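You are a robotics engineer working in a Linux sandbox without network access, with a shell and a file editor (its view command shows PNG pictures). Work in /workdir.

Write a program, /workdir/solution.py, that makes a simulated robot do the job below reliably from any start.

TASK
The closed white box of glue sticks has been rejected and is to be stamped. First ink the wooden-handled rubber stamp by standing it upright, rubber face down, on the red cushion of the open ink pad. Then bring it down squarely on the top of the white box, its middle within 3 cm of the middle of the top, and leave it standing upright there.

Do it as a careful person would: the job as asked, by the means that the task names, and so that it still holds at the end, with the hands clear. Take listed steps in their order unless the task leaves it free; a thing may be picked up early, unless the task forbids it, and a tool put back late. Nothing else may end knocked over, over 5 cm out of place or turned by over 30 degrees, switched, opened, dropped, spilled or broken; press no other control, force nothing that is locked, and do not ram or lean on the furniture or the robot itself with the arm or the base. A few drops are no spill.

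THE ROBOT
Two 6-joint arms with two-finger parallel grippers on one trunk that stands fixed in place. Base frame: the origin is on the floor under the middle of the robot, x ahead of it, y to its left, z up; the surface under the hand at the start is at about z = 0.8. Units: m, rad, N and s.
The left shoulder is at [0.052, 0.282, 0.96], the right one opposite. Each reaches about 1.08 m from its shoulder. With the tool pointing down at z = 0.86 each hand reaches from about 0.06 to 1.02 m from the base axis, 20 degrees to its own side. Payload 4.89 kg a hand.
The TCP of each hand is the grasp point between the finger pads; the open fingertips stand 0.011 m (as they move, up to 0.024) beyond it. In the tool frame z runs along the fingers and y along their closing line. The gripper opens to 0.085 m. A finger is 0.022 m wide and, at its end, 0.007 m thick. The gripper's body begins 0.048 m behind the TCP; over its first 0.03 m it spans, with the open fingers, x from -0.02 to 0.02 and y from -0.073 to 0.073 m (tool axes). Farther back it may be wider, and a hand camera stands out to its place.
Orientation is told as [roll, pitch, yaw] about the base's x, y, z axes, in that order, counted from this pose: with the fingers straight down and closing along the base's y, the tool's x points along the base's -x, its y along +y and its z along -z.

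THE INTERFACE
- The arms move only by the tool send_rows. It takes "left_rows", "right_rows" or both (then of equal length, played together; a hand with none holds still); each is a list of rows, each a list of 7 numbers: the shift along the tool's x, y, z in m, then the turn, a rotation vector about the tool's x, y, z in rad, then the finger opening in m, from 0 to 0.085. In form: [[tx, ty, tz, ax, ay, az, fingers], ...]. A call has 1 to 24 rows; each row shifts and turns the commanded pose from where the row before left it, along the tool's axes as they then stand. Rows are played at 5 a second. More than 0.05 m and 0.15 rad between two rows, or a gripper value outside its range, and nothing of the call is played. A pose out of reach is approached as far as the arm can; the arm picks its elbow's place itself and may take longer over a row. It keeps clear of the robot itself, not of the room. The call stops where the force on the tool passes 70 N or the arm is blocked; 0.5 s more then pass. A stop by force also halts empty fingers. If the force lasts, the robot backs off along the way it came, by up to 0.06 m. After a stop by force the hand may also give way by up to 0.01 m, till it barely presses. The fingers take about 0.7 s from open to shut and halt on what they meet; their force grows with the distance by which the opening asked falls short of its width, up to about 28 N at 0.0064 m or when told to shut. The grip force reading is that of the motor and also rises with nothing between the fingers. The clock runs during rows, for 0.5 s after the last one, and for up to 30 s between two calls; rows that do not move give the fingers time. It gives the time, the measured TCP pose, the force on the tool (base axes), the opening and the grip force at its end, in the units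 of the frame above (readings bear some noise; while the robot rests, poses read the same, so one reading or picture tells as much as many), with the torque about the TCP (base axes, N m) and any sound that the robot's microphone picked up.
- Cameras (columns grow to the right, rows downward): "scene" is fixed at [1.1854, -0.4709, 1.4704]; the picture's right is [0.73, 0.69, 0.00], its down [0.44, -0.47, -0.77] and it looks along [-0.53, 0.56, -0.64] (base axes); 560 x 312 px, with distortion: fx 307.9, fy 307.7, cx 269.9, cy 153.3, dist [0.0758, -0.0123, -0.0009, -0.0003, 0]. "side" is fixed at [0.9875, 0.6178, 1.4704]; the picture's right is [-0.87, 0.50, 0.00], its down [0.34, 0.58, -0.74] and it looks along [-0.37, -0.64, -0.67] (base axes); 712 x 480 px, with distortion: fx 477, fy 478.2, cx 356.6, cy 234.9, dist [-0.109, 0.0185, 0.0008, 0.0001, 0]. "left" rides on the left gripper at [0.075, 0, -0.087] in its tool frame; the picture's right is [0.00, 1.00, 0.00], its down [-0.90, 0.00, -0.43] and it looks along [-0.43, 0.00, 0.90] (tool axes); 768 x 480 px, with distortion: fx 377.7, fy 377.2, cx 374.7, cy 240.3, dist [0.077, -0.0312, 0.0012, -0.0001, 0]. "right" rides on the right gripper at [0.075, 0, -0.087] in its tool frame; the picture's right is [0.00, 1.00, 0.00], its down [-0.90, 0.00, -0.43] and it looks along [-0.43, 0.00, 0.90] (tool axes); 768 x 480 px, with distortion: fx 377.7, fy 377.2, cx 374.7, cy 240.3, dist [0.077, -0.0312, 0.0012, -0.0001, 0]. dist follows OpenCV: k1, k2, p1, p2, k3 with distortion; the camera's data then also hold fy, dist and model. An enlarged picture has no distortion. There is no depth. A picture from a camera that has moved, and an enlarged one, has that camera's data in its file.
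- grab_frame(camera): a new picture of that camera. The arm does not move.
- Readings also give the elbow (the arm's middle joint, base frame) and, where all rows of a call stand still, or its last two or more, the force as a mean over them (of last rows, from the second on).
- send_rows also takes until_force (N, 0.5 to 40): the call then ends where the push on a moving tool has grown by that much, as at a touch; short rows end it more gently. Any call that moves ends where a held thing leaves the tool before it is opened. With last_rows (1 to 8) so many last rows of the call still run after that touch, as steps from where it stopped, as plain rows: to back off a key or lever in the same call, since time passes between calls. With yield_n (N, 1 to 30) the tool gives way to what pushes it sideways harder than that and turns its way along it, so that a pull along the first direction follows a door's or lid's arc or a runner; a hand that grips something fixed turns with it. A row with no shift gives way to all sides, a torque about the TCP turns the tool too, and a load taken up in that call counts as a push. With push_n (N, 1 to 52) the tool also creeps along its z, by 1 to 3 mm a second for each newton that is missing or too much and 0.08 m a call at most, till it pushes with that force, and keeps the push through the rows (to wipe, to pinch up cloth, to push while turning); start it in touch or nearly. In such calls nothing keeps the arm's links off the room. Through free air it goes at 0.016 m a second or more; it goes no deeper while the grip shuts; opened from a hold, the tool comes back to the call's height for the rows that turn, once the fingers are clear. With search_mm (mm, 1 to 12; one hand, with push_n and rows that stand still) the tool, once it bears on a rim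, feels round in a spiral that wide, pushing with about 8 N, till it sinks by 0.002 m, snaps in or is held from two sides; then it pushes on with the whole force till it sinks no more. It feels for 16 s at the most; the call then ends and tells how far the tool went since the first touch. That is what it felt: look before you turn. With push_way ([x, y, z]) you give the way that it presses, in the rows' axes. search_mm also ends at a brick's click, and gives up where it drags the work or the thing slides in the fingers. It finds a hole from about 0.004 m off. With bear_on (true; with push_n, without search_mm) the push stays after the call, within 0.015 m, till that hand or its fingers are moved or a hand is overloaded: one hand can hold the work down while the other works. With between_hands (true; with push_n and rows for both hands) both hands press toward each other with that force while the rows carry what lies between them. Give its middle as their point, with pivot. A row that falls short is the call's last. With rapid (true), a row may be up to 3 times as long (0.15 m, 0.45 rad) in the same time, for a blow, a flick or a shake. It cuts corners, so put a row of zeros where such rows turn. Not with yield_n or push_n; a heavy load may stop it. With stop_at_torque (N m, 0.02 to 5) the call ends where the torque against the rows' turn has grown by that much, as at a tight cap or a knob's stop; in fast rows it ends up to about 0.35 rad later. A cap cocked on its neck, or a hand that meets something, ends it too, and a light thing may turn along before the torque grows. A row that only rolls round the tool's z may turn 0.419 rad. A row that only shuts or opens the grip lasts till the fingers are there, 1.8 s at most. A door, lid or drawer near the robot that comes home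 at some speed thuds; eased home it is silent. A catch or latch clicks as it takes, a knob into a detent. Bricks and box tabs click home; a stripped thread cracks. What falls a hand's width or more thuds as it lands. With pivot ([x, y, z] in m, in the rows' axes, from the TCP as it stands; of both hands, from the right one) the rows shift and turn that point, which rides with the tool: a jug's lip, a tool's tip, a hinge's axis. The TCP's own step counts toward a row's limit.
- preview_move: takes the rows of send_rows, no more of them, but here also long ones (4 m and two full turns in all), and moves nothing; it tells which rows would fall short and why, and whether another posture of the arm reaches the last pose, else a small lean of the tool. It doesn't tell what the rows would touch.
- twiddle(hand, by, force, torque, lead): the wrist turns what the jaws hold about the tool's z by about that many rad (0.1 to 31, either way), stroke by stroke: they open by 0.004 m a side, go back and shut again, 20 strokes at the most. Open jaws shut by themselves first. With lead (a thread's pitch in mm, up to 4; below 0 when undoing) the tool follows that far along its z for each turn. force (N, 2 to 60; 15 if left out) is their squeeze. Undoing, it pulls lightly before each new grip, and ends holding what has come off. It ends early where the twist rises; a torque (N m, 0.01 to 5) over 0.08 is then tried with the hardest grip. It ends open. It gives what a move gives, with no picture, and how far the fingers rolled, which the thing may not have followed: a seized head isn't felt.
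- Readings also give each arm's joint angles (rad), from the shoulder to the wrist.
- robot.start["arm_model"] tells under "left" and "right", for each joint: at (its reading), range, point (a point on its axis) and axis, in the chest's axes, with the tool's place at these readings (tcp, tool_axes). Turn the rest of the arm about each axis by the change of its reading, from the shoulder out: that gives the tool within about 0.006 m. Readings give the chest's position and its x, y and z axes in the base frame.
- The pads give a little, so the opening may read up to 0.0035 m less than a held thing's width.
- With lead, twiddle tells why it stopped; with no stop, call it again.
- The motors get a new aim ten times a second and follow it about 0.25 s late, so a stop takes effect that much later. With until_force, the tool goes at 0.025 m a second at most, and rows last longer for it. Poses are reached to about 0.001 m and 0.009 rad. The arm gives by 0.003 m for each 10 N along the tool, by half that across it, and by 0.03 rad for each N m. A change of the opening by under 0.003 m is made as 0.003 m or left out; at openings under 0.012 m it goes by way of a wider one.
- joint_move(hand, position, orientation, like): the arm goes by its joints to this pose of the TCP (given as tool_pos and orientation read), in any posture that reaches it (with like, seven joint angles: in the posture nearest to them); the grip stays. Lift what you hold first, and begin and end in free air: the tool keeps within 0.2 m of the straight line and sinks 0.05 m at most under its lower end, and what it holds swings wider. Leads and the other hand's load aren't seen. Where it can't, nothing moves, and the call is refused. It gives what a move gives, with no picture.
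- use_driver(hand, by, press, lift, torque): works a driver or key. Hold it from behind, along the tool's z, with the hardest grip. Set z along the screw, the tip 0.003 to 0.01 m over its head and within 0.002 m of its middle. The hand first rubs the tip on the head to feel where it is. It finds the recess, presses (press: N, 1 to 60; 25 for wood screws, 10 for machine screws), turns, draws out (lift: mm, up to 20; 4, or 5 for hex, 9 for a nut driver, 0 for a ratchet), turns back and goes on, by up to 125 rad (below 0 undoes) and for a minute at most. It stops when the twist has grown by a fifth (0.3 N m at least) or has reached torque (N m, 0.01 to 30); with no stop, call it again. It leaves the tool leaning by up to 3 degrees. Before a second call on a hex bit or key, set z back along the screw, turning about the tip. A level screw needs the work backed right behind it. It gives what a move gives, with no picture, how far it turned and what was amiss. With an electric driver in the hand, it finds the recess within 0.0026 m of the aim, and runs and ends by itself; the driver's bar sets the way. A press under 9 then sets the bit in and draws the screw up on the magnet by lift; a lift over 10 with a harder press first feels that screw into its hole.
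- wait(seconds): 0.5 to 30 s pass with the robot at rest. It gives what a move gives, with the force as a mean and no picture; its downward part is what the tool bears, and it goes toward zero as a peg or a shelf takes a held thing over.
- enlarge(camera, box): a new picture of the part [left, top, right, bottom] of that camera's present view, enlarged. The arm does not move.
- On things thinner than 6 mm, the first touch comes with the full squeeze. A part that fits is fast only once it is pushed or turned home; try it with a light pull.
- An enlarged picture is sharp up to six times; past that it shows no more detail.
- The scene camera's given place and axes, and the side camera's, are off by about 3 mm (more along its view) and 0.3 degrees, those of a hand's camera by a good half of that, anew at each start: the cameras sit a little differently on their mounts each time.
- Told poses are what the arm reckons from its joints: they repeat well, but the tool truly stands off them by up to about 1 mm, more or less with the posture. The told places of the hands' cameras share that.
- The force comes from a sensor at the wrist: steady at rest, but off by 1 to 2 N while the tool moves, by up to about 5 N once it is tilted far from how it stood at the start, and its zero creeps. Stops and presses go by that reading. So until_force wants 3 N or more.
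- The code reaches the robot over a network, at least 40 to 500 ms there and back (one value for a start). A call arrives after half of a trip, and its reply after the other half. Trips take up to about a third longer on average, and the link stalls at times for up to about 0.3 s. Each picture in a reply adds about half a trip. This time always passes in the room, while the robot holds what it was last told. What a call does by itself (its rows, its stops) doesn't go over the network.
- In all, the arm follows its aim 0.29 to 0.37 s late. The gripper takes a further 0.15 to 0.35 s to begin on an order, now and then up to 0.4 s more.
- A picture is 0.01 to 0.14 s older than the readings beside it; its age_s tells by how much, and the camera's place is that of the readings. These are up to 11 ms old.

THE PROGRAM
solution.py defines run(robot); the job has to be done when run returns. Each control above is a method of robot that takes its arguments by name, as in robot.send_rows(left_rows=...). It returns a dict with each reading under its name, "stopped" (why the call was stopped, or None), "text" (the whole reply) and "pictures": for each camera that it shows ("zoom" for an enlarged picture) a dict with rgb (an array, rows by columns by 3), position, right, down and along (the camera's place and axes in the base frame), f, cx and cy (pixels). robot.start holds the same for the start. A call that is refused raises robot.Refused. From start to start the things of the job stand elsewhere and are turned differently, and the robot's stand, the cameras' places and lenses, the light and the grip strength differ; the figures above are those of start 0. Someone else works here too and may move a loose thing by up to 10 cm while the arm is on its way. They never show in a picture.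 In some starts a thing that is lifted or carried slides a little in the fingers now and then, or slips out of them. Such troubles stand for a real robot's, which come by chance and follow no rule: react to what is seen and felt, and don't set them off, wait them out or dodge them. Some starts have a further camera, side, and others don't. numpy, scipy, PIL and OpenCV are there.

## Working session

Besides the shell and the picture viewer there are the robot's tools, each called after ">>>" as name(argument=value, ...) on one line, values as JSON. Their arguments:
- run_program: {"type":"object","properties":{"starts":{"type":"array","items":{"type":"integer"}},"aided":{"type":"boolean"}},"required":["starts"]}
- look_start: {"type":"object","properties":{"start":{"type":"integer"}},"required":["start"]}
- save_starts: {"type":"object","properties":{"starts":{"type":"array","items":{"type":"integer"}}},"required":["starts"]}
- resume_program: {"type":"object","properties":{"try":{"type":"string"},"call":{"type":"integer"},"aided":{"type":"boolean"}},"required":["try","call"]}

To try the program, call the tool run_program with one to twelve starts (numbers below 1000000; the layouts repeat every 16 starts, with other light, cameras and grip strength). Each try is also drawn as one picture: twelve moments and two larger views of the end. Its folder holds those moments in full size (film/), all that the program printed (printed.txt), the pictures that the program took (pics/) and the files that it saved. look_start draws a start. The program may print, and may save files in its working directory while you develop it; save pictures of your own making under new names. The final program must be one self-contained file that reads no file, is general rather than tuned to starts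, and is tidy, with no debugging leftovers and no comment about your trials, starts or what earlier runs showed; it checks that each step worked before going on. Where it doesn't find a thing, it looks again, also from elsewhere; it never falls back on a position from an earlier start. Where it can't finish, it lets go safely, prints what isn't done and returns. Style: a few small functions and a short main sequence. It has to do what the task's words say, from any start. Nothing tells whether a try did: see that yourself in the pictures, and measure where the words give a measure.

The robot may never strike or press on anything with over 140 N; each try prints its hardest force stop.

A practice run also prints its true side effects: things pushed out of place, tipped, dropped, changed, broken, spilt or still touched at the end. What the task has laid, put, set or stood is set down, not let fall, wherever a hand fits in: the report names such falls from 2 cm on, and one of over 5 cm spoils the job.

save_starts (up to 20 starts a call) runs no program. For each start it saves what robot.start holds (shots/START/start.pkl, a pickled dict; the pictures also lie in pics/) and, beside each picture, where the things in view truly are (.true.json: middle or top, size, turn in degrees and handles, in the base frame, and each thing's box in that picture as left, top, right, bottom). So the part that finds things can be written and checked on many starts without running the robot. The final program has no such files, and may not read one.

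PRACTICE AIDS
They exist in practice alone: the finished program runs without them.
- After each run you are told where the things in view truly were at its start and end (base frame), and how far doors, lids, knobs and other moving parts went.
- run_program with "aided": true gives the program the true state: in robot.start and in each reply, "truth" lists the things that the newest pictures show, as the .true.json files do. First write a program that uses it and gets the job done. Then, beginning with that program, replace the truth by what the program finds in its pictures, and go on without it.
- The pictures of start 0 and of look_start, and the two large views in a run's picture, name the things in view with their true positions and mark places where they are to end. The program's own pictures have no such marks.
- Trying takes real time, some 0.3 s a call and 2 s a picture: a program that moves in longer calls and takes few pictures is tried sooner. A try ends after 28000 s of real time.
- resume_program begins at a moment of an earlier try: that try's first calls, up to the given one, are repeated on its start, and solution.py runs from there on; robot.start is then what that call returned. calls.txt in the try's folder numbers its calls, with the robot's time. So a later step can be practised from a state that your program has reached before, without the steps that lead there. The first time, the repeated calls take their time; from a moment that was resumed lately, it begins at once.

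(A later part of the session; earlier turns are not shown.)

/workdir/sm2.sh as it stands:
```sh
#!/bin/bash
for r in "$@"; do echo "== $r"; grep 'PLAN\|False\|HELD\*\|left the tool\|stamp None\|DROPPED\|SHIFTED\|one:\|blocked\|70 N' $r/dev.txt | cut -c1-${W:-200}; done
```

```bash
cd /workdir && ls && wc -l core.py && cat core.py
```

```text
a.txt
b.txt
benches.pkl
cam.py
core.py
core_v7.py
core_v9.py
data.py
drop.py
hb.py
held.pkl
hooks.py
mc.py
mkheld.py
mont.py
o1.txt
o2.txt
off.py
pics
runs
shift.py
shots
sm.sh
sm2.sh
solution.py
start0
stats.py
t1.py
t10.py
t11.py
t12.py
t2.py
t3.py
t4.py
t5.py
t6.py
t7.py
t8.py
t9.py
v
742 core.py
"""Ink the rubber stamp on the red cushion, then stamp the white box and leave the stamp on it.

Poses are 4 x 4 matrices in the base frame. The stamp's origin is the middle of its rubber face,
the pad's and the box's the middle of their tops. A hand's pose is the identity when its fingers
point straight down and close along y. A grasp is the hand's pose in the stamp's frame.
"""
from collections import namedtuple
from functools import partial
from itertools import product

import cv2
import numpy as np
from numpy.linalg import inv, norm
from scipy import ndimage
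from scipy.optimize import minimize
from scipy.spatial.transform import Rotation

BENCH = 0.80                    # height of the work surface
WORK_AREA = np.array([[0.55, -0.60], [1.35, 0.70]])
CUSHION = (0.096, 0.058, 0.014)  # length, width, height of the top above the bench
CARTON = (0.140, 0.115, 0.060)
FACE = (0.057, 0.027)           # the stamp's rubber face
KNOB = 0.061                    # height of the knob's widest part above the face
OPEN, SHUT = 0.085, 0.0
STAND_OFF, HOVER = 0.08, 0.03   # distances kept before taking the stamp and before pressing it
PRESS = 8.0                     # N
LOOKOUTS = ((0.66, 0.38, 1.22, -0.52, -0.75),   # x, y, z, pitch, yaw of the left hand;
            (0.72, 0.20, 1.20, -0.30, -0.30),   # the right hand mirrors it
            (0.70, 0.42, 1.16, -0.30, 0.00))


class Stuck(Exception):
    """The job cannot go on."""


# ---------------------------------------------------------------- geometry

def frame(x=0.0, y=0.0, z=0.0, roll=0.0, pitch=0.0, yaw=0.0):
    """A pose, or an array of poses where the arguments are arrays."""
    values = np.stack(np.broadcast_arrays(x, y, z, roll, pitch, yaw), -1)
    flat = values.reshape(-1, 6)
    poses = np.tile(np.eye(4), (len(flat), 1, 1))
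    poses[:, :3, 3] = flat[:, :3]
    poses[:, :3, :3] = Rotation.from_euler("xyz", flat[:, 3:]).as_matrix()
    return poses.reshape(values.shape[:-1] + (4, 4))


def frames(**ranges):
    """The poses for all combinations of the given values."""
    grids = np.meshgrid(*ranges.values(), indexing="ij")
    return frame(**{name: grid.ravel() for name, grid in zip(ranges, grids)})


def carried(pose, points):
    return points @ np.swapaxes(pose[..., :3, :3], -1, -2) + pose[..., None, :3, 3]


def tilt(pose):
    return np.arccos(np.clip(pose[..., 2, 2], -1, 1))


def apart(a, b):
    return norm(a[..., :3, 3] - b[..., :3, 3], axis=-1)


def turned(a, b):
    return np.arccos(np.clip((np.sum(a[..., :3, :3] * b[..., :3, :3], axis=(-2, -1)) - 1) / 2, -1, 1))


def unlike(a, b):
    """How much two poses differ; 0.05 rad counts as 0.005 m."""
    return apart(a, b) + 0.1 * turned(a, b)


def turns(count):
    return np.arange(count) * 2 * np.pi / count


def block(length, width, low, high):
    return np.array([(x * length, y * width, z)
                     for x in (-0.5, 0.5) for y in (-0.5, 0.5) for z in (low, high)])


def lathe(*rings):
    return np.array([(r * np.cos(a), r * np.sin(a), z) for z, r in rings for a in turns(12)])


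def gap(pose, length, width, points):
    """How far points lie beside the rectangle at this pose (0 over it)."""
    local = (points - pose[:3, 3]) @ pose[:3, :2]
    return norm(np.maximum(np.abs(local) - (length / 2, width / 2), 0), axis=-1)


# ---------------------------------------------------------------- seeing

OTHER, GREEN, YELLOW, WOOD, RED, WHITE, HIDDEN = range(7)

# parts: convex point sets. votes: what a pixel of each colour within the outline counts for.
# rests: the poses in which the thing can lie still, but for x, y and yaw.
Thing = namedtuple("Thing", "parts colour votes rests roams")
STAMP_PARTS = [np.vstack([block(0.059, 0.025, 0.002, 0.0175), block(0.062, 0.028, 0.005, 0.015)]),
               lathe((0.017, 0.009), (0.033, 0.0075)),
               lathe((0.033, 0.0075), (0.053, 0.0145), (KNOB, 0.016), (0.069, 0.014), (0.078, 0))]
STAMP_BALLS = np.array([(-0.02, 0, 0.016), (0, 0, 0.016), (0.02, 0, 0.016), (0, 0, KNOB)])
STAMP_RESTS = [frame(z=BENCH + level) @ attitude for level in (0, CUSHION[2], CARTON[2])
               for attitude in (frame(), frame(y=0.035, z=0.016, roll=np.pi / 2),
                                frame(x=-0.033, z=0.035, pitch=1.88))]
THINGS = {
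    "stamp": Thing(STAMP_PARTS, WOOD, (-0.2, -1, -1, 1, -0.5, -0.2, 0), STAMP_RESTS, np.inf),
    "pad": Thing([block(*CUSHION[:2], 0, 0)], RED, (-1, -1, -1, 0, 1, -0.5, 0),
                 [frame(z=BENCH + CUSHION[2])], 0.2),
    "box": Thing([block(*CARTON[:2], -CARTON[2], 0)], WHITE, (-0.3, -1, -1, 0, -1, 1, 0),
                 [frame(z=BENCH + CARTON[2])], 0.2),
}
STANDING = (0, 0, np.inf, np.inf, np.inf, 0)
LEANING = (0, 0, 4, 4, 4, 0)
PINCHED = (3, 3, 1, 8, 6, 4)
BALL = lathe(*[(np.sin(a), np.cos(a)) for a in np.linspace(-1.4, 1.4, 6)])


def classify(rgb):
    """The colour class of each pixel, from ratios that change little with the light."""
    smooth = cv2.GaussianBlur(rgb.astype(np.float32), (0, 0), 0.8) + 4
    red, green, blue = np.log(smooth).transpose(2, 0, 1)
    tint, warmth, level = red + blue - 2 * green, red - blue, smooth.max(axis=2)
    classes = ((OTHER, (level < 35) | (warmth < -0.4)),
               (RED, (tint > 0.2) & (warmth > 0.18) & (tint > 0.5 * warmth)),
               (GREEN, (tint < -0.26) & (warmth < 0.35)),
               (YELLOW, tint < -0.32),
               (WOOD, warmth > 0.38),
               (WHITE, (level > 90) & (tint < 0.2)))
    return np.select([test for _, test in classes], [name for name, _ in classes]).astype(np.uint8)


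class View:
    """A picture as undistorted colour classes, with the robot's own parts marked as hidden."""

    def __init__(self, picture, trust, spheres):
        lens = np.array([[picture["f"], 0, picture["cx"]],
                         [0, picture.get("fy", picture["f"]), picture["cy"]], [0, 0, 1]])
        self.size = picture["rgb"].shape[1::-1]
        self.eye, self.focal, self.trust = np.array(picture["position"]), picture["f"], trust
        self.matrix = lens @ [picture["right"], picture["down"], picture["along"]]
        maps = cv2.initUndistortRectifyMap(lens, np.array(picture.get("dist", np.zeros(5))), None,
                                           lens, self.size, cv2.CV_32FC1)
        self.colours = cv2.remap(classify(picture["rgb"]), *maps, cv2.INTER_NEAREST,
                                 borderValue=HIDDEN)
        for centre, radius in spheres:
            if (centre - self.eye) @ self.matrix[2] > radius + 0.015:
                self.hide([centre + (radius + 0.005) * BALL], (OTHER, WHITE))
        rays = self.rays(np.indices(self.size, np.float32).T)
        beyond = (rays[..., 2] >= 0) | ~over_bench(self.meet(rays, BENCH))
        self.colours[beyond & (self.colours != GREEN)] = HIDDEN

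    def project(self, points):
        seen = (points - self.eye) @ self.matrix.T
        return seen[..., :2] / np.maximum(seen[..., 2:], 0.01)

    def ahead(self, part):
        """What lies before the camera of a convex part."""
        depths = (part - self.eye) @ self.matrix[2] - 0.01
        if depths.min() > 0:
            return part
        front, back = np.nonzero(np.outer(depths > 0, depths <= 0))
        shares = depths[front] / (depths[front] - depths[back])
        return np.vstack([part[front], part[front] + shares[:, None] * (part[back] - part[front])])

    def outline(self, parts, margin=0):
        """The mask of convex parts within a window of the picture, and that window's colours."""
        parts = [self.project(part) for part in map(self.ahead, parts) if len(part)]
        pixels = np.vstack(parts or [(-1e4, -1e4)])
        low = np.clip(pixels.min(axis=0) - margin, 0, self.size).astype(int)
        high = np.clip(pixels.max(axis=0) + margin + 2, 0, self.size).astype(int)
        colours = self.colours[low[1]:high[1], low[0]:high[0]]
        mask = np.zeros(colours.shape, np.uint8)
        for part in parts if mask.size else ():
            cv2.fillConvexPoly(mask, cv2.convexHull(np.int32(16 * (part - low))), 1, shift=4)
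        return mask, colours

    def hide(self, parts, kinds):
        mask, colours = self.outline(parts)
        colours[(mask > 0) & np.isin(colours, kinds)] = HIDDEN

    def count(self, parts):
        """The number of pixels of each colour within the outline."""
        mask, colours = self.outline(parts)
        return np.bincount(colours[mask > 0], minlength=HIDDEN + 1)

    def weight(self, pose):
        """What one pixel on a thing at this pose counts for: more, by area, in a near view."""
        return self.trust * norm(pose[:3, 3] - self.eye) / self.focal ** 2

    def rays(self, pixels):
        return pixels @ inv(self.matrix).T[:2] + inv(self.matrix).T[2]

    def meet(self, rays, height):
        return self.eye + rays * (height - self.eye[2]) / rays[..., 2:]

    def patches(self, colour):
        """The directions to the largest patches of a colour."""
        _, _, stats, middles = cv2.connectedComponentsWithStats(np.uint8(self.colours == colour))
        return self.rays(middles[[n for n in np.argsort(-stats[:, 4]) if n and stats[n, 4] > 25][:4]])


def over_bench(points):
    return np.all((WORK_AREA[0] < points[..., :2]) & (points[..., :2] < WORK_AREA[1]), axis=-1)


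def hide_stamp(views, pose):
    """Keep the stamp's red face and white label from being taken for the cushion or the box."""
    for view in views:
        view.hide([carried(pose, block(0.062, 0.028, 0, 0.0175))], (RED, WHITE, OTHER))


def covered(thing, view, pose):
    """The pixels of each colour within the thing's outline; the stamp's red face counts as wood."""
    counts = view.count([carried(pose, part) for part in thing.parts])
    if thing.colour == WOOD and (view.eye - pose[:3, 3]) @ pose[:3, 2] < 0:
        rubber = min(counts[RED], view.count([carried(pose, block(*FACE, 0, 0.003))])[RED])
        counts[[WOOD, RED]] += rubber, -rubber
    return counts


def score(thing, views, pose, near):
    """How well the thing's outline at this pose, close to the pose `near`, covers its colour."""
    return sum(view.weight(near) * (covered(thing, view, pose) @ thing.votes) for view in views)


def match(thing, views, pose):
    """The overlap, 0 to 1, of the outline and the colour patch; 0 if too little of it shows."""
    parts = [carried(pose, part) for part in thing.parts]
    against = np.maximum(-np.array(thing.votes), 0)
    hit = miss = shown = 0.0
    for view in views:
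        counts, weight = covered(thing, view, pose), view.weight(pose)
        reach = 0.012 * view.focal / norm(pose[:3, 3] - view.eye)
        mask, colours = view.outline(parts, reach)
        hit += weight * counts[thing.colour]
        miss += weight * (counts @ against + np.sum(colours[mask == 0] == thing.colour))
        shown = max(shown, counts[thing.colour] * (0.012 / reach) ** 2)
    return hit / (hit + miss) if shown > 0.1 * np.ptp(np.vstack(thing.parts)[:, 0]) ** 2 else 0.0


def refine(thing, views, pose, pivot, stiffness):
    """The best pose near this one, shifted along and turned about the pivot's axes.

    stiffness tells for each of these six ways how firmly the given pose is believed.
    """
    free, local = np.isfinite(stiffness), inv(pivot) @ pose
    axes = np.diag([1, 1, 1, 25, 25, 25])[free]
    springs = abs(score(thing, views, pose, pose)) * np.array(stiffness)[free]

    def moved(step):
        return pivot @ frame(*step @ axes) @ local

    def loss(step):
        return norm(springs * step) - score(thing, views, moved(step), pose)

    step = np.zeros(len(axes))
    for size in (0.008, -0.003):
        simplex = step + size * np.vstack([0 * step, np.eye(len(step))])
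        step = minimize(loss, step, method="Nelder-Mead",
                        options={"initial_simplex": simplex, "xatol": 2e-4, "fatol": np.inf}).x
    return moved(step)


def settle(thing, views, pose):
    """The best pose near this one for a thing at rest: level if it stands, else leaning freely."""
    middle = frame(*carried(pose, np.vstack(thing.parts)).mean(axis=0))
    return refine(thing, views, pose, middle, STANDING if tilt(pose) < 0.01 else LEANING)


def guesses(thing, views):
    """Resting poses of the thing on each patch of its colour."""
    for view in views:
        for ray in view.patches(thing.colour):
            for rest in thing.rests:
                height = carried(rest, np.vstack([p.mean(axis=0) for p in thing.parts]))[:, 2].mean()
                x, y, _ = view.meet(ray, height)
                yield from frame(x, y, yaw=turns(12)) @ rest


def locate(thing, views, before=None):
    """The thing's pose, or None if the views don't show it. It is sought first where it was."""
    def merit(pose):
        return score(thing, views, pose, pose)

    poses = [] if before is None else [settle(thing, views, before)]
    if poses and match(thing, views, poses[0]) > 0.8:
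        return poses[0]
    starts = sorted(guesses(thing, views), key=merit, reverse=True)[:10]
    poses += [settle(thing, views, pose) for pose in starts]
    poses = [pose for pose in poses if match(thing, views, pose) > 0.5]
    if before is not None:
        poses = [min(pose @ frame(yaw=turns(2)), key=partial(turned, before))
                 for pose in poses if apart(pose, before) < thing.roams]
    return max(poses, key=merit, default=None)


# ---------------------------------------------------------------- the arms

def hand_spheres(opening):
    """Fingers, body, camera and wrist as x, y, z, radius in the hand's frame."""
    finger = ((opening / 2 + 0.004, -0.002, 0.013), (opening / 2 + 0.010, 0.022, 0.016),
              (0.035 + opening / 4, 0.055, 0.022))
    return np.array([(0, side * y, z, r) for y, z, r in finger for side in (-1, 1)]
                    + [(0, 0, 0.06, 0.025), (-0.075, 0, 0.1, 0.025), (0.05, 0, 0.09, 0.028)]
                    + [(0, 0, z, 0.043) for z in (0.1, 0.14, 0.18, 0.22, 0.26)])


class Arm:
    """One arm: its kinematics with the elbow up, and its moves."""

    def __init__(self, robot, name):
        self.robot, self.name, self.reading, self.opening = robot, name, robot.start, OPEN
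        self.side, self.grasp = 1 if name == "left" else -1, None
        self.base = np.add(robot.start["chest position"], robot.start["arm_model"][name]["point"][0])

    @property
    def pose(self):
        return frame(*self.reading[self.name + "_tool_pos"], *self.reading[self.name + "_orientation"])

    @property
    def width(self):
        return self.reading[self.name + "_width"]

    @property
    def holding(self):
        return self.opening == SHUT and self.width > 0.008

    def posture(self, hands):
< truncated lines 374-467 >
...t(name)
            pose = locate(THINGS[name], views, before)
            if pose is None:
                continue
            found.add(name)
            if before is None or unlike(before, pose) >= slack:
                self.poses[name] = pose
            if name == "stamp":
                hide_stamp(views, pose)
        return found

    def park(self, lookout=LOOKOUTS[0]):
        x, y, z, pitch, yaw = lookout
        for arm in sorted(self.arms, key=lambda arm: arm.pose[2, 3]):
            goal = frame(x, arm.side * y, z, 0, pitch, arm.side * yaw)
            if apart(arm.pose, goal) > 0.01:
                self.travel(arm, goal)

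    def survey(self, *needed):
        """With both hands out of the way, find the things; try further lookouts for those needed."""
        views, found = [], set()
        for lookout in LOOKOUTS:
            self.park(lookout)
            views += self.views(["left", "right"] + self.fixed)
            found |= self.update(views, [name for name in THINGS if name not in found])
            if found >= set(needed):
                self.map_clutter(views)
                return self.park()
        raise Stuck("cannot see the " + " or the ".join(sorted(set(needed) - found)))

    def map_clutter(self, views):
        """Count as clutter what stands on the bench where no view shows green through it."""
        low, high = np.r_[WORK_AREA[0], BENCH], np.r_[WORK_AREA[1], BENCH + 0.2]
        cells = np.stack(np.meshgrid(*[np.arange(a, b, self.CELL) for a, b in zip(low, high)],
                                     indexing="ij"), -1)
        solid = cells[..., 2] < BENCH + 0.105
        for view in views:
            clear = cv2.erode(np.uint8(np.isin(view.colours, (GREEN, RED, WOOD))), np.ones((5, 5)))
            pixels = view.project(cells)
            solid &= ndimage.map_coordinates(clear, [pixels[..., 1], pixels[..., 0]], order=0) == 0
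        solid[..., :2] = solid[..., 2:3]
        solid = np.logical_and.accumulate(solid, axis=2)
        tins = [gap(self.poses["pad"] @ frame(y=side * 0.036), 0.11, 0.144, cells) for side in (-1, 1)]
        solid &= max(tins, key=lambda tin: solid[tin == 0].sum()) > 0.015
        solid &= gap(self.poses["box"], *CARTON[:2], cells) > 0.025
        solid &= gap(frame(*self.poses["stamp"][:2, :] @ (0, 0, 0.035, 1)), 0, 0, cells) > 0.05
        self.distances = (ndimage.distance_transform_edt(~solid) - 0.5) * self.CELL

    def room(self, centres, radii):
        """The least distance from these spheres to the bench, the clutter, the pad and the box."""
        room = centres[..., 2] - BENCH
        if self.distances is not None:
            index = np.moveaxis(centres - np.r_[WORK_AREA[0], BENCH], -1, 0) / self.CELL
            room = np.minimum(room, ndimage.map_coordinates(self.distances, index, order=1, cval=1))
            for name, length, width in (("box", *CARTON[:2]), ("pad", 0.11, 0.215)):
                above = np.maximum(centres[..., 2] - self.poses[name][2, 3], 0)
                room = np.minimum(room, np.hypot(gap(self.poses[name], length, width, centres), above))
        return (room - radii).min(axis=-1)

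    def travel(self, arm, goal):
        """Take the hand to the goal by the lowest way that leaves room for it and what it holds."""
        def cost(lifts):
            hands = frame(*arm.way(goal, *lifts)[4:-4].T)
            centres, radii = arm.spheres(hands, max(arm.opening, arm.width))
            room = self.room(centres, radii).min()
            if arm.holding:
                room = min(room, self.room(carried(hands @ inv(arm.grasp), STAMP_BALLS), 0.016).min())
            elif "stamp" in self.poses:
                balls = carried(self.poses["stamp"], STAMP_BALLS)[:, None, None]
                room = min(room, (norm(centres - balls, axis=-1) - radii - 0.016).min())
            return sum(lifts) + 20 * max(0.025 - room, 0)

        heights = np.arange(0, 0.16, 0.015)
        climb = max(goal[2, 3] - arm.pose[2, 3], 0) if arm.holding else 0
        lifts = min(product(climb + heights, heights), key=cost)
        return arm.follow(arm.way(goal, *lifts), 0.018 if arm.holding else 0.028)


# ---------------------------------------------------------------- planning

# The part and the point at which the stamp is gripped, the hand's turn against the axis of a
# lying stamp, and a cost for the risk.
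Hold = namedtuple("Hold", "part point turn risk")
BY_KNOB = [Hold(STAMP_PARTS[2], (0, 0, KNOB), 0, 0)]
BY_BLOCK = [Hold(STAMP_PARTS[0], (x, 0, 0.01), turn, risk)
            for x, turn, risk in ((0, 0, 1), (0.023, np.pi / 2, 3), (-0.023, np.pi / 2, 3))]
Stage = namedtuple("Stage", "choices holds")
Leg = namedtuple("Leg", "cost arm point width opening grasp spot")


def strain(bench, arm, hands, opening):
    """How awkward hand poses are: tilted, stretched or cramped. Infinite where impossible."""
    reach, roll, _, _ = arm.posture(hands)
    possible = (reach > 0.003) & (np.abs(roll) < 2.85) & (tilt(hands) < 1.12)
    room = np.full(reach.shape, -1.0)
    room[possible] = bench.room(*arm.spheres(hands[possible], opening))
    cost = (tilt(hands) ** 2 + 0.05 * np.abs(roll) + 2 * np.maximum(1 - reach / 0.04, 0) ** 2
            + 4 * np.maximum(1 - room / 0.025, 0) ** 2)
    return np.where(possible & (room > -0.005), cost, np.inf)


def put_strain(bench, arm, hands, opening):
    return strain(bench, arm, hands, opening) + strain(bench, arm, frame(z=HOVER) @ hands, opening)


def grips(stamp, hold):
    """Hand poses with a level closing line for a hold; clear of the bench if the stamp lies."""
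    x, y, z = carried(stamp, np.array(hold.point))[0]
    pitches = np.radians(np.arange(-55, 56, 5))
    if tilt(stamp) < 0.8:
        return frames(x=x, y=y, z=z - 0.005, pitch=pitches, yaw=turns(24))
    yaws = np.arctan2(stamp[1, 2], stamp[0, 2]) + hold.turn + turns(2)
    return frames(x=x, y=y, z=max(z, BENCH + 0.016) + 0.006, pitch=pitches, yaw=yaws) @ frame(z=0.008)


def spots(bench, goal):
    """Poses for the stamp on the pad or the box, and how far each falls short of the ideal."""
    if goal == "pad":
        shifts, yaws = (-0.006, 0, 0.006), np.add.outer(turns(2), (-0.2, -0.1, 0, 0.1, 0.2)).ravel()
    else:
        shifts, yaws = (-0.01, 0, 0.01), turns(24)
    local = frames(x=shifts, y=shifts, yaw=yaws)
    askew = np.abs(local[:, 0, 0] * local[:, 1, 0])
    return bench.poses[goal] @ local, 60 * norm(local[:, :2, 3], axis=1) + (3 if goal == "pad" else 0.6) * askew


def free_spots(bench, attitude):
    """Poses for the stamp on free parts of the bench that both hands reach, and their costs."""
    places = frames(x=np.arange(0.76, 0.95, 0.03), y=np.arange(-0.3, 0.31, 0.04), z=BENCH)
    room = bench.room(places[:, None, :3, 3] + (0, 0, 0.09), 0)
    places = places[(room > 0.088) & (gap(bench.poses["pad"], 0.11, 0.215, places[:, :3, 3]) > 0.05)]
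    cost = 5 * apart(places, frame(0.76, 0, BENCH))
    best = np.argsort(cost)[:16]
    return (places[best, None] @ frame(yaw=turns(12)) @ attitude).reshape(-1, 4, 4), np.repeat(cost[best], 12)


def stands(bench):
    """Poses in which the stamp may stand meanwhile: on the pad for choice, else on the bench."""
    (on_pad, pad_costs), (on_bench, bench_costs) = spots(bench, "pad"), free_spots(bench, frame())
    return np.vstack([on_pad, on_bench]), np.r_[pad_costs, bench_costs + 3]


def legs(bench, stamp, stage):
    """For each of a stage's targets in reach, the easiest ways there in one grasp; the best first."""
    found, (targets, penalties) = [], stage.choices()
    for arm, hold in product(bench.arms, stage.holds):
        hands = grips(stamp, hold)
        width = np.ptp(carried(stamp, hold.part) @ hands[0, :3, 1])
        opening = min(width + 0.028, OPEN)
        taking = sum(strain(bench, arm, hands @ frame(z=back), opening) for back in (0, STAND_OFF))
        taking += hold.risk + sum(3 * (unlike(hands, hand) < 0.04) for hand in bench.missed)
        grasps, taking = inv(stamp) @ hands[taking < np.inf], taking[taking < np.inf]
        if len(grasps):
            putting = put_strain(bench, arm, targets[:, None] @ grasps, opening)
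            found += [Leg(costs.min(), arm, hold.point, width, opening, grasps[costs.argmin()], target)
                      for costs, target in zip(taking + putting + penalties[:, None], targets)]
    return sorted((leg for leg in found if leg.cost < np.inf), key=lambda leg: leg.cost)


def attitude(stamp):
    """The stamp's pose moved to the origin, its middle over it and its lowest point level with it."""
    points = carried(stamp, np.vstack(STAMP_PARTS))
    return frame(*-(stamp @ (0, 0, 0.035, 1))[:2], -points[:, 2].min()) @ stamp


def plan(bench, goal):
    """The next leg, and the stages at which it may end: the planned one, then the makeshifts.

    Where no single grasp will do, the stamp is first stood elsewhere, and a lying stamp that
    cannot be raised as it lies is first laid the other way round.
    """
    stamp = bench.poses["stamp"]
    stages = [Stage(partial(spots, bench, goal), BY_KNOB), Stage(partial(stands, bench), BY_KNOB),
              Stage(partial(free_spots, bench, attitude(stamp)), BY_KNOB + BY_BLOCK)]
    for n, stage in enumerate(stages):
        for leg in legs(bench, stamp, stage)[:100]:
            if n == 0 or legs(bench, leg.spot, stages[n - 1]):
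                return leg, stages[n:], n == 0
    raise Stuck("no hand can bring the stamp to the " + goal)


# ---------------------------------------------------------------- handling

def take(bench, leg):
    """Close in on the stamp, looking at each step, and grip it; True if it is held as planned."""
    arm, planned, point = leg.arm, dict(bench.poses), frame(*leg.point)
    hand = planned["stamp"] @ leg.grasp
    arm.opening = leg.opening
    if not bench.travel(arm, hand @ frame(z=STAND_OFF)):
        return False
    for distance in (0.03, 0.0, 0.0):
        views = bench.views(["left", "right"])
        if not bench.update(views, ["stamp"]):
            return False
        bench.update(views, ("pad", "box"), slack=0.015)
        shift = ((bench.poses["stamp"] - planned["stamp"]) @ point)[:3, 3]
        if norm(shift) > 0.015 or any(unlike(bench.poses[name], planned[name]) > 0.04 for name in THINGS):
            return False
        goal = frame(*shift) @ hand @ frame(z=distance)
        if apart(goal, arm.pose) > 0.002 and not arm.move(goal, until_force=10):
            return False
    arm.grip(SHUT)
    arm.grasp = inv(bench.poses["stamp"]) @ arm.pose
    return abs(arm.width - leg.width) < 0.007


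def check_grasp(arm, views):
    """Correct the grasp for what the stamp has slid or swung between the pads."""
    pivot = frame(*arm.pose[:3, 3], yaw=np.arctan2(-arm.pose[0, 1], arm.pose[1, 1]))
    seen = refine(THINGS["stamp"], views, arm.pose @ inv(arm.grasp), pivot, PINCHED)
    if match(THINGS["stamp"], views, seen) > 0.5:
        arm.grasp = inv(seen) @ arm.pose
    hide_stamp(views, arm.pose @ inv(arm.grasp))


def touch(arm, depth):
    """Lower the held stamp by at most this depth; True if it came to rest on something."""
    stopped = not arm.move(frame(z=-depth) @ arm.pose, pace=0.0012, until_force=4)
    return stopped and arm.holding and arm.reading["stopped"] is not None


def put(bench, leg, choices):
    """Bring the held stamp down on the best of choices(), looking before each step.

    True once it rests there, still in the hand.
    """
    arm, spot, touching = leg.arm, leg.spot, False
    for _ in range(12):
        targets, penalties = choices()
        costs = (put_strain(bench, arm, targets @ arm.grasp, leg.opening) + penalties
                 + 30 * apart(targets, spot) + 10 * turned(targets, spot))
        if not arm.holding or not np.isfinite(costs).any():
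            return False
        spot = targets[costs.argmin()]
        hand = spot @ arm.grasp
        height = arm.pose[2, 3] - hand[2, 3]
        off = unlike(arm.pose, frame(z=height) @ hand)
        if touching and off < 0.022 and abs(height) < 0.009:
            bench.poses["stamp"] = spot
            return True
        if touching or off > 0.025 or height < 0:
            touching = False
            bench.travel(arm, frame(z=HOVER) @ hand)
        elif off > 0.008 or height > 0.022:
            arm.move(frame(z=0.015) @ hand)
        else:
            touching = touch(arm, height + 0.009)
        if arm.holding:
            views = bench.views(["left", "right"])
            check_grasp(arm, views)
            bench.update(views, ("pad", "box"), slack=0.015)
    return False


def press(arm):
    """Press the resting stamp straight down; True if the hand felt the push."""
    before = arm.reading[arm.name + "_force"][2]
    for _ in range(3):
        arm.send(np.zeros((6, 6)), push_n=PRESS, push_way=(arm.pose[2, :3] * (1, -1, 1)).tolist())
        if not arm.holding or arm.reading[arm.name + "_force"][2] - before > PRESS / 4:
            return arm.holding
    return False


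def let_go(arm, opening):
    """Open the fingers and draw the hand back along them."""
    arm.grip(opening)
    arm.move(arm.pose @ frame(z=STAND_OFF), pace=0.015)


def carry(bench, goal):
    """Take the stamp one leg further and let it go; True if it was pressed on the goal."""
    (leg, stages, direct), pressed = plan(bench, goal), False
    arm, hand = leg.arm, bench.poses["stamp"] @ leg.grasp
    if not take(bench, leg):
        bench.missed.append(hand)
    elif put(bench, leg, stages[0].choices):
        pressed = direct and press(arm)
    elif not any(put(bench, leg, stage.choices) for stage in stages[1:]) and arm.holding:
        touch(arm, arm.pose[2, 3] - BENCH)
    let_go(arm, leg.opening)
    return pressed


def stands_on(bench, goal):
    """Whether the stamp was last seen upright on the goal, and well placed there."""
    local = inv(bench.poses[goal]) @ bench.poses["stamp"]
    if tilt(local) > 0.1 or abs(local[2, 3]) > 0.006:
        return False
    if goal == "box":
        return norm(local[:2, 3]) < 0.022
    return gap(frame(), *CUSHION[:2], carried(local, block(*FACE, 0, 0))).max() < 0.002


def stamp_on(bench, goal):
    """Press the stamp on the goal and leave it standing there."""
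    for _ in range(10):
        pressed = carry(bench, goal)
        bench.survey("stamp", goal)
        if pressed and stands_on(bench, goal):
            return
    raise Stuck("the stamp would not stand on the " + goal)


def run(robot):
    bench, left_to_do = Bench(robot), "inking the stamp and stamping the box"
    try:
        bench.survey(*THINGS)
        stamp_on(bench, "pad")
        left_to_do = "stamping the box"
        stamp_on(bench, "box")
        print("Done: the stamp is inked and stands on the white box.")
    except (Stuck, robot.Refused) as why:
        for arm in bench.arms:
            if arm.holding:
                touch(arm, arm.pose[2, 3] - BENCH)
                let_go(arm, OPEN)
        print(f"Not done: {left_to_do} ({why}).")
```

```bash
cd /workdir && ls runs | tail -30; W=170 ./sm2.sh runs/012* | head -120
```

```text
010_start1609
010_start1610
010_start1612
010_start1613
010_start1614
010_start1615
011_start1700
011_start1701
011_start1702
011_start1703
011_start1704
011_start1705
011_start1706
011_start1707
011_start1708
011_start1709
011_start1710
011_start1711
012_start2400
012_start2401
012_start2402
012_start2403
012_start2404
012_start2405
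012_start2406
012_start2407
012_start2408
012_start2410
012_start2412
012_start2414
== runs/012_start2400
PLAN pad stage 0 left hold (0, 0, 0.061) 0.032 cost 0.08 pick [ 0.936  0.271  0.856 -0.    -0.087  0.   ] put [ 0.878  0.064  0.87   0.    -0.087 -0.121] slack [0.049 0.0
SHIFTED box 0.076 at 309
PLAN box stage 0 right hold (0, 0, 0.061) 0.032 cost 0.51 pick [ 0.88   0.06   0.87   0.    -0.349  0.262] put [ 0.894 -0.223  0.916  0.    -0.349 -0.002] slack [0.044 0.
STEP take False
PLAN box stage 0 right hold (0, 0, 0.061) 0.032 cost 0.53 pick [ 0.88   0.06   0.87  -0.    -0.349  0.785] put [ 0.845 -0.164  0.916 -0.    -0.349  0.155] slack [0.045 0.
   g16 HELD* (0.8427 -0.1625 0.8644 yaw 50.1 tilt 1.0) m=0.88 (0.86) ERR [-4.  -0.7  4.4] mm yaw 1.1 truetilt 0 | prior ERR [-0.9 -1.3  3.2] mm yaw -1.0 truetilt 0
Done: the stamp is inked and stands on the white box.
== runs/012_start2401
SHIFTED stamp 0.068 at 191
PLAN pad stage 0 left hold (0, 0, 0.061) 0.031 cost 0.11 pick [ 0.676  0.161  0.856  0.     0.    -1.309] put [ 0.777 -0.005  0.87   0.     0.    -0.357] slack [0.245 0.0
STEP take False
PLAN pad stage 0 left hold (0, 0, 0.061) 0.032 cost 0.08 pick [ 0.743  0.173  0.856  0.     0.    -0.785] put [ 0.777 -0.006  0.87   0.     0.    -0.206] slack [0.187 0.0
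   g7 HELD* (0.7767 -0.0017 0.8430 yaw 124.9 tilt 1.1) m=0.95 (0.91) ERR [-0.2  2.5 -0. ] mm yaw -1.1 truetilt 0 | prior ERR [-0.8 -0.4  0.4] mm yaw -0.2 truetilt 0
PLAN box stage 0 right hold (0, 0, 0.061) 0.032 cost 0.76 pick [ 0.777 -0.007  0.87  -0.    -0.349  0.785] put [ 0.954 -0.082  0.916 -0.    -0.349  0.383] slack [0.168 0.
Done: the stamp is inked and stands on the white box.
== runs/012_start2402
PLAN pad stage 0 left hold (0, 0, 0.061) 0.032 cost 0.61 pick [ 0.793  0.218  0.856 -0.    -0.349  0.785] put [ 0.944  0.06   0.87  -0.    -0.349 -0.429] slack [0.196 0.0
SHIFTED box 0.097 at 250
PLAN box stage 0 right hold (0, 0, 0.061) 0.032 cost 1.42 pick [ 0.944  0.063  0.87   0.    -0.524  0.524] put [ 0.925 -0.25   0.916  0.    -0.524  0.024] slack [0.024 0.
STEP take False
PLAN box stage 0 right hold (0, 0, 0.061) 0.032 cost 2.00 pick [ 0.945  0.063  0.87   0.    -0.611  1.047] put [ 0.959 -0.158  0.916  0.    -0.611  0.506] slack [0.022 0.
Done: the stamp is inked and stands on the white box.
== runs/012_start2403
SHIFTED pad 0.078 at 202
PLAN pad stage 0 left hold (0, 0, 0.061) 0.032 cost 0.25 pick [ 0.902  0.096  0.856  0.    -0.175 -1.047] put [ 0.666  0.021  0.87   0.    -0.175  0.033] slack [0.047 0.2
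STEP take False
PLAN pad stage 0 left hold (0, 0, 0.061) 0.032 cost 0.23 pick [ 0.902  0.096  0.856  0.    -0.175 -0.524] put [ 0.737  0.051  0.87   0.    -0.175  0.361] slack [0.056 0.1
PLAN box stage 0 right hold (0, 0, 0.061) 0.032 cost 0.30 pick [ 0.738  0.054  0.87   0.    -0.262  0.262] put [ 0.911 -0.061  0.916 -0.    -0.262  0.316] slack [0.146 0.
   g14 HELD* (0.9096 -0.0546 0.8926 yaw 144.7 tilt 5.6) m=0.94 (0.83) ERR [ 2.5 -0.5  0.4] mm yaw -2.3 truetilt 8 | prior ERR [ 4.4 -2.3 -1.8] mm yaw -1.6 truetilt 8
Done: the stamp is inked and stands on the white box.
== runs/012_start2404
SHIFTED pad 0.097 at 283
PLAN pad stage 0 left hold (0, 0, 0.061) 0.032 cost 2.19 pick [ 1.051  0.132  0.856  0.    -0.698 -0.262] put [ 0.911  0.004  0.87   0.    -0.698  0.211] slack [0.028 0.0
STEP take False
PLAN pad stage 0 left hold (0, 0, 0.061) 0.032 cost 2.96 pick [ 1.051  0.132  0.856  0.    -0.698 -0.785] put [ 0.888  0.096  0.87   0.    -0.698 -0.294] slack [0.013 0.1
   g9 HELD* (0.8917 0.0965 0.8157 yaw 117.7 tilt 1.2) m=0.94 (0.94) ERR [ 2.1 -2.2  0.6] mm yaw -1.3 truetilt 2 | prior ERR [-1.7 -1.3  0.1] mm yaw 0.5 truetilt 2
PLAN box stage 0 right hold (0, 0, 0.061) 0.032 cost 0.86 pick [ 0.89   0.098  0.87   0.    -0.436  0.785] put [ 0.97  -0.172  0.916 -0.    -0.436 -0.169] slack [0.035 0.
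Done: the stamp is inked and stands on the white box.
== runs/012_start2405
PLAN pad stage 0 left hold (0, 0, 0.061) 0.032 cost 0.12 pick [ 0.676  0.108  0.856  0.     0.    -0.262] put [ 0.668 -0.098  0.87   0.     0.    -1.679] slack [0.223 0.1
SHIFTED box 0.060 at 300
PLAN box stage 0 right hold (0, 0, 0.061) 0.032 cost 0.02 pick [ 0.666 -0.1    0.87   0.     0.     0.262] put [ 0.86  -0.202  0.916  0.     0.     0.239] slack [0.225 0.
STEP take False
PLAN box stage 0 right hold (0, 0, 0.061) 0.032 cost 0.08 pick [ 0.666 -0.099  0.87   0.     0.    -0.262] put [ 0.83  -0.15   0.916  0.     0.    -0.119] slack [0.225 0.
   g14 HELD* (0.8253 -0.1616 0.8962 yaw 12.9 tilt 1.0) m=0.93 (0.88) ERR [-2.9 -0.9  5.2] mm yaw -0.1 truetilt 0 | prior ERR [ 2.5 -1.  -0.3] mm yaw 0.9 truetilt 0
Done: the stamp is inked and stands on the white box.
== runs/012_start2406
SHIFTED pad 0.029 at 327
PLAN pad stage 0 left hold (0, 0, 0.061) 0.032 cost 1.23 pick [ 1.026  0.165  0.856 -0.    -0.524 -0.262] put [ 0.896  0.054  0.87   0.    -0.524 -1.063] slack [0.034 0.0
PLAN box stage 0 right hold (0, 0, 0.061) 0.031 cost 0.50 pick [ 0.874  0.068  0.87   0.    -0.262  0.524] put [ 0.951 -0.172  0.916  0.    -0.262  0.185] slack [0.029 0.
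   g12 HELD* (0.9478 -0.1704 0.8942 yaw 22.8 tilt 1.3) m=0.96 (0.87) ERR [-1.7 -0.2  4.2] mm yaw -0.2 truetilt 2 | prior ERR [ 2.  -1.1 -0.3] mm yaw 1.0 truetilt 2
Done: the stamp is inked and stands on the white box.
== runs/012_start2407
PLAN pad stage 0 left hold (0, 0, 0.061) 0.032 cost 0.06 pick [ 0.761  0.129  0.856 -0.    -0.087 -0.262] put [ 0.827 -0.014  0.87   0.    -0.087 -0.565] slack [0.178 0.0
   g5 HELD* (0.8311 -0.0165 0.8411 yaw 68.5 tilt 0.9) m=0.95 (0.93) ERR [-0.4 -0.1 -2.9] mm yaw 0.5 truetilt 0 | prior ERR [-2.2  1.3 -0. ] mm yaw 1.4 truetilt 0
SHIFTED padstamp 0.087 at 184
PLAN box stage 0 right hold (0, 0, 0.061) 0.032 cost 1.19 pick [ 0.74  -0.021  0.87  -0.    -0.524  1.047] put [ 0.994 -0.114  0.916 -0.    -0.524  0.152] slack [0.232 0.
STEP take False
PLAN box stage 0 right hold (0, 0, 0.061) 0.031 cost 1.15 pick [ 0.826 -0.014  0.87  -0.    -0.524  0.   ] put [ 0.994 -0.114  0.916  0.    -0.524  0.365] slack [0.151 0.
Done: the stamp is inked and stands on the white box.
== runs/012_start2408
PLAN pad stage 0 left hold (0, 0, 0.061) 0.032 cost 0.18 pick [ 0.956  0.242  0.856 -0.    -0.175  0.   ] put [ 0.734  0.124  0.87   0.    -0.175 -0.752] slack [0.044 0.2
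SHIFTED padstamp 0.091 at 360
PLAN box stage 0 right hold (0, 0, 0.061) 0.032 cost 1.10 pick [ 0.823  0.121  0.87   0.    -0.524  0.524] put [ 1.002 -0.157  0.916  0.    -0.524  0.117] slack [0.097 0.
STEP take False
PLAN box stage 0 right hold (0, 0, 0.061) 0.031 cost 1.13 pick [ 0.732  0.122  0.87   0.    -0.524  0.524] put [ 1.002 -0.157  0.916  0.    -0.524  0.459] slack [0.168 0.
   g14 HELD* (1.0107 -0.1687 0.8907 yaw 41.7 tilt 1.9) m=0.95 (0.91) ERR [-0.7  1.4  0.6] mm yaw -0.3 truetilt 1 | prior ERR [ 0.7  0.2 -0.5] mm yaw 0.3 truetilt 1
Done: the stamp is inked and stands on the white box.
== runs/012_start2410
SHIFTED stamp 0.084 at 152
PLAN pad stage 0 left hold (0, 0, 0.061) 0.032 cost 1.06 pick [ 1.013  0.257  0.856 -0.    -0.436 -0.785] put [ 0.954  0.022  0.87   0.    -0.436 -0.263] slack [0.033 0.0
STEP take False
PLAN pad stage 0 left hold (0, 0, 0.061) 0.032 cost 2.91 pick [ 1.087  0.218  0.856  0.    -0.698 -0.262] put [ 0.953  0.022  0.87  -0.    -0.698  0.239] slack [0.013 0.0
PLAN box stage 0 right hold (0, 0, 0.061) 0.032 cost 1.18 pick [ 0.955  0.02   0.87   0.    -0.524  0.524] put [ 0.987 -0.14   0.916  0.    -0.524  0.424] slack [0.034 0.
Done: the stamp is inked and stands on the white box.
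== runs/012_start2412
SHIFTED pad 0.028 at 58
PLAN pad stage 0 left hold (0, 0, 0.061) 0.032 cost 4.67 pick [ 0.895  0.214  0.856 -0.    -0.785 -0.785] put [ 1.092  0.206  0.87  -0.    -0.785 -0.336] slack [0.194 0.0
STEP take False
PLAN pad stage 0 left hold (0, 0, 0.061) 0.032 cost 4.04 pick [ 0.894  0.214  0.856 -0.    -0.785 -0.262] put [ 1.077  0.184  0.87  -0.    -0.785 -0.094] slack [0.214 0.0
   g7 HELD* (1.0832 0.1845 0.8410 yaw -80.0 tilt 0.7) m=0.87 (0.83) ERR [-2.3  1.5 -2. ] mm yaw -0.0 truetilt 0 | prior ERR [-8.3  1.5  0.8] mm yaw 0.4 truetilt 0
PLAN box stage 0 left hold (0, 0, 0.061) 0.031 cost 4.91 pick [ 1.078  0.181  0.87   0.    -0.873  0.   ] put [ 0.946 -0.139  0.916  0.    -0.873 -0.666] slack [0.026 0.0
STEP take False
PLAN box stage 0 left hold (0, 0, 0.061) 0.031 cost 5.44 pick [ 1.078  0.182  0.87  -0.    -0.785 -0.524] put [ 0.947 -0.139  0.916  0.    -0.785 -0.667] slack [0.019 0.0
   g18 HELD* (0.9484 -0.1394 0.8884 yaw -88.5 tilt 1.4) m=0.94 (0.87) ERR [ 0.3  0.2 -2.6] mm yaw 0.5 truetilt 0 | prior ERR [-1.7  0.9 -0.4] mm yaw 2.8 truetilt 0
Done: the stamp is inked and stands on the white box.
== runs/012_start2414
SHIFTED pad 0.059 at 115
PLAN pad stage 0 left hold (0, 0, 0.061) 0.032 cost 0.21 pick [ 0.943  0.245  0.856  0.    -0.175 -0.785] put [ 0.78   0.234  0.87  -0.    -0.175  0.029] slack [0.051 0.2
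STEP take False
PLAN pad stage 0 left hold (0, 0, 0.061) 0.032 cost 0.23 pick [ 0.943  0.245  0.856  0.    -0.175 -0.262] put [ 0.806  0.182  0.87   0.    -0.175  0.656] slack [0.059 0.1
PLAN box stage 0 left hold (0, 0, 0.061) 0.032 cost 2.03 pick [ 0.807  0.18   0.87  -0.    -0.698  0.262] put [ 1.002  0.037  0.916  0.    -0.698 -0.413] slack [0.251 0.0
Done: the stamp is inked and stands on the white box.
```

```bash
cd /workdir && sed -n 300,445p core.py
```

```text
# ---------------------------------------------------------------- the arms

def hand_spheres(opening):
    """Fingers, body, camera and wrist as x, y, z, radius in the hand's frame."""
    finger = ((opening / 2 + 0.004, -0.002, 0.013), (opening / 2 + 0.010, 0.022, 0.016),
              (0.035 + opening / 4, 0.055, 0.022))
    return np.array([(0, side * y, z, r) for y, z, r in finger for side in (-1, 1)]
                    + [(0, 0, 0.06, 0.025), (-0.075, 0, 0.1, 0.025), (0.05, 0, 0.09, 0.028)]
                    + [(0, 0, z, 0.043) for z in (0.1, 0.14, 0.18, 0.22, 0.26)])


class Arm:
    """One arm: its kinematics with the elbow up, and its moves."""

    def __init__(self, robot, name):
        self.robot, self.name, self.reading, self.opening = robot, name, robot.start, OPEN
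        self.side, self.grasp = 1 if name == "left" else -1, None
        self.base = np.add(robot.start["chest position"], robot.start["arm_model"][name]["point"][0])

    @property
    def pose(self):
        return frame(*self.reading[self.name + "_tool_pos"], *self.reading[self.name + "_orientation"])

    @property
    def width(self):
        return self.reading[self.name + "_width"]

    @property
    def holding(self):
        return self.opening == SHUT and self.width > 0.008

    def posture(self, hands):
        """For hand poses: spare reach, wrist roll, heading of the arm, and points along it."""
        wrist = hands[..., :3, 3] + 0.2425 * hands[..., :3, 2]
        x, y, _ = np.moveaxis(wrist - self.base, -1, 0)
        heading = np.arctan2(y, x) + self.side * np.arcsin(0.134 / np.hypot(x, y))
        across = np.stack([-np.sin(heading), np.cos(heading), 0 * heading], -1)
        link = np.cross(across, hands[..., :3, 2])
        link /= norm(link, axis=-1, keepdims=True) + 1e-9
        roll = np.arctan2(np.sum(hands[..., :3, 1] * link, -1), np.sum(hands[..., :3, 0] * link, -1))
        corner = wrist - 0.1 * link
        end = corner + self.side * 0.134 * across
        span = norm(end - self.base, axis=-1, keepdims=True)
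        along = (end - self.base) / span
        foot = (0.425 ** 2 - 0.392 ** 2 + span ** 2) / (2 * span)
        elbow = self.base + foot * along + np.sqrt(np.maximum(0.425 ** 2 - foot ** 2, 0)) * np.cross(along, across)
        points = [(wrist + corner) / 2, corner, (corner + end) / 2]
        points += [end + share * (elbow - end) for share in np.linspace(0, 1, 8)]
        return 0.817 - span[..., 0], roll, heading, np.stack(points, -2)

    def spheres(self, hands, opening):
        """Centres and radii of spheres that cover hand and forearm at these hand poses."""
        own, links = hand_spheres(opening), self.posture(hands)[3]
        return (np.concatenate([carried(hands, own[:, :3]), links], -2),
                np.r_[own[:, 3], np.full(links.shape[-2], 0.046)])

    def coordinates(self, hand):
        """x, y, z, roll, pitch, yaw, with the yaw on the side that the wrist can turn to."""
        roll, pitch, yaw = Rotation.from_matrix(hand[:3, :3]).as_euler("xyz")
        heading = self.posture(hand)[2]
        return np.r_[hand[:3, 3], roll, pitch, heading + (yaw - heading + np.pi) % (2 * np.pi) - np.pi]

    def way(self, goal, rise=0.0, drop=0.0):
        """Coordinates that go up, across and down to the goal, drawn in where out of reach."""
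        start, end, up = self.coordinates(self.pose), self.coordinates(goal), np.eye(6)[2]
        corners = (start, start + rise * up, end + drop * up, end)
        way = np.vstack([np.linspace(a, b, n) for a, b, n in zip(corners, corners[1:], (4, 32, 4))])
        spare = min(0.02, *self.posture(np.array([self.pose, goal]))[0])
        for _ in range(3):
            reach, _, heading, _ = self.posture(frame(*way.T))
            way[:, :2] -= (np.maximum(spare - reach, 0) * [np.cos(heading), np.sin(heading)]).T
        return way

    def send(self, rows, **options):
        """Play rows of shifts and turns; True unless the call was stopped."""
        rows = [[*map(float, row), self.opening] for row in rows]
        self.reading = self.robot.send_rows(**{self.name + "_rows": rows}, **options)
        return self.reading["stopped"] is None

    def follow(self, way, pace, **options):
        """Go along a way at about `pace` m a row, easing in and out; True unless stopped."""
        steps = np.diff(way, axis=0)
        effort = np.maximum(norm(steps[:, :3], axis=1), np.abs(steps[:, 3:]).sum(axis=1) / 3.2)
        marks = np.r_[0, np.cumsum(effort / pace + 1e-9)]
        calls = int(marks[-1] // 21) + 1
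        ease = (1 - np.cos(np.linspace(0, np.pi, int(marks[-1] / calls) + 3))) / 2
        for call in range(calls):
            at = (call + np.r_[ease, 1]) * marks[-1] / calls
            poses = frame(*[np.interp(at, marks, column) for column in way.T])
            moves = inv(poses[:-1]) @ poses[1:]
            rows = np.c_[moves[:, :3, 3], Rotation.from_matrix(moves[:, :3, :3]).as_rotvec()]
            if not self.send(rows * (-1, 1, -1, -1, 1, -1), **options) or apart(self.pose, poses[-1]) > 0.015:
                return False
        return True

    def move(self, goal, pace=0.01, **options):
        return self.follow(self.way(goal), pace, **options)

    def grip(self, opening):
        self.opening = opening
        self.send(np.zeros((2, 6)))


# ---------------------------------------------------------------- the bench

class Bench:
    """The two arms and what the cameras last showed of the things and the clutter about them."""

    CELL = 0.01

    def __init__(self, robot):
        self.robot = robot
        self.arms = [Arm(robot, "left"), Arm(robot, "right")]
        self.fixed = [name for name in robot.start["pictures"] if name not in ("left", "right")]
        self.poses, self.distances, self.missed = {}, None, []

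    def views(self, cameras):
        spheres = [s for arm in self.arms for s in zip(*arm.spheres(arm.pose, arm.width))]
        return [View(self.robot.grab_frame(camera=name)["pictures"][name],
                     0.4 if name in self.fixed else 1.0, spheres) for name in cameras]

    def update(self, views, names, slack=0.0):
        """Find the named things anew, ignoring shifts within the slack; returns those found."""
        found = set()
        for name in names:
            before = self.poses.get(name)
            pose = locate(THINGS[name], views, before)
            if pose is None:
                continue
            found.add(name)
            if before is None or unlike(before, pose) >= slack:
                self.poses[name] = pose
            if name == "stamp":
                hide_stamp(views, pose)
        return found

    def park(self, lookout=LOOKOUTS[0]):
        x, y, z, pitch, yaw = lookout
        for arm in sorted(self.arms, key=lambda arm: arm.pose[2, 3]):
            goal = frame(x, arm.side * y, z, 0, pitch, arm.side * yaw)
            if apart(arm.pose, goal) > 0.01:
                self.travel(arm, goal)

    def survey(self, *needed):
        """With both hands out of the way, find the things; try further lookouts for those needed."""
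        views, found = [], set()
```

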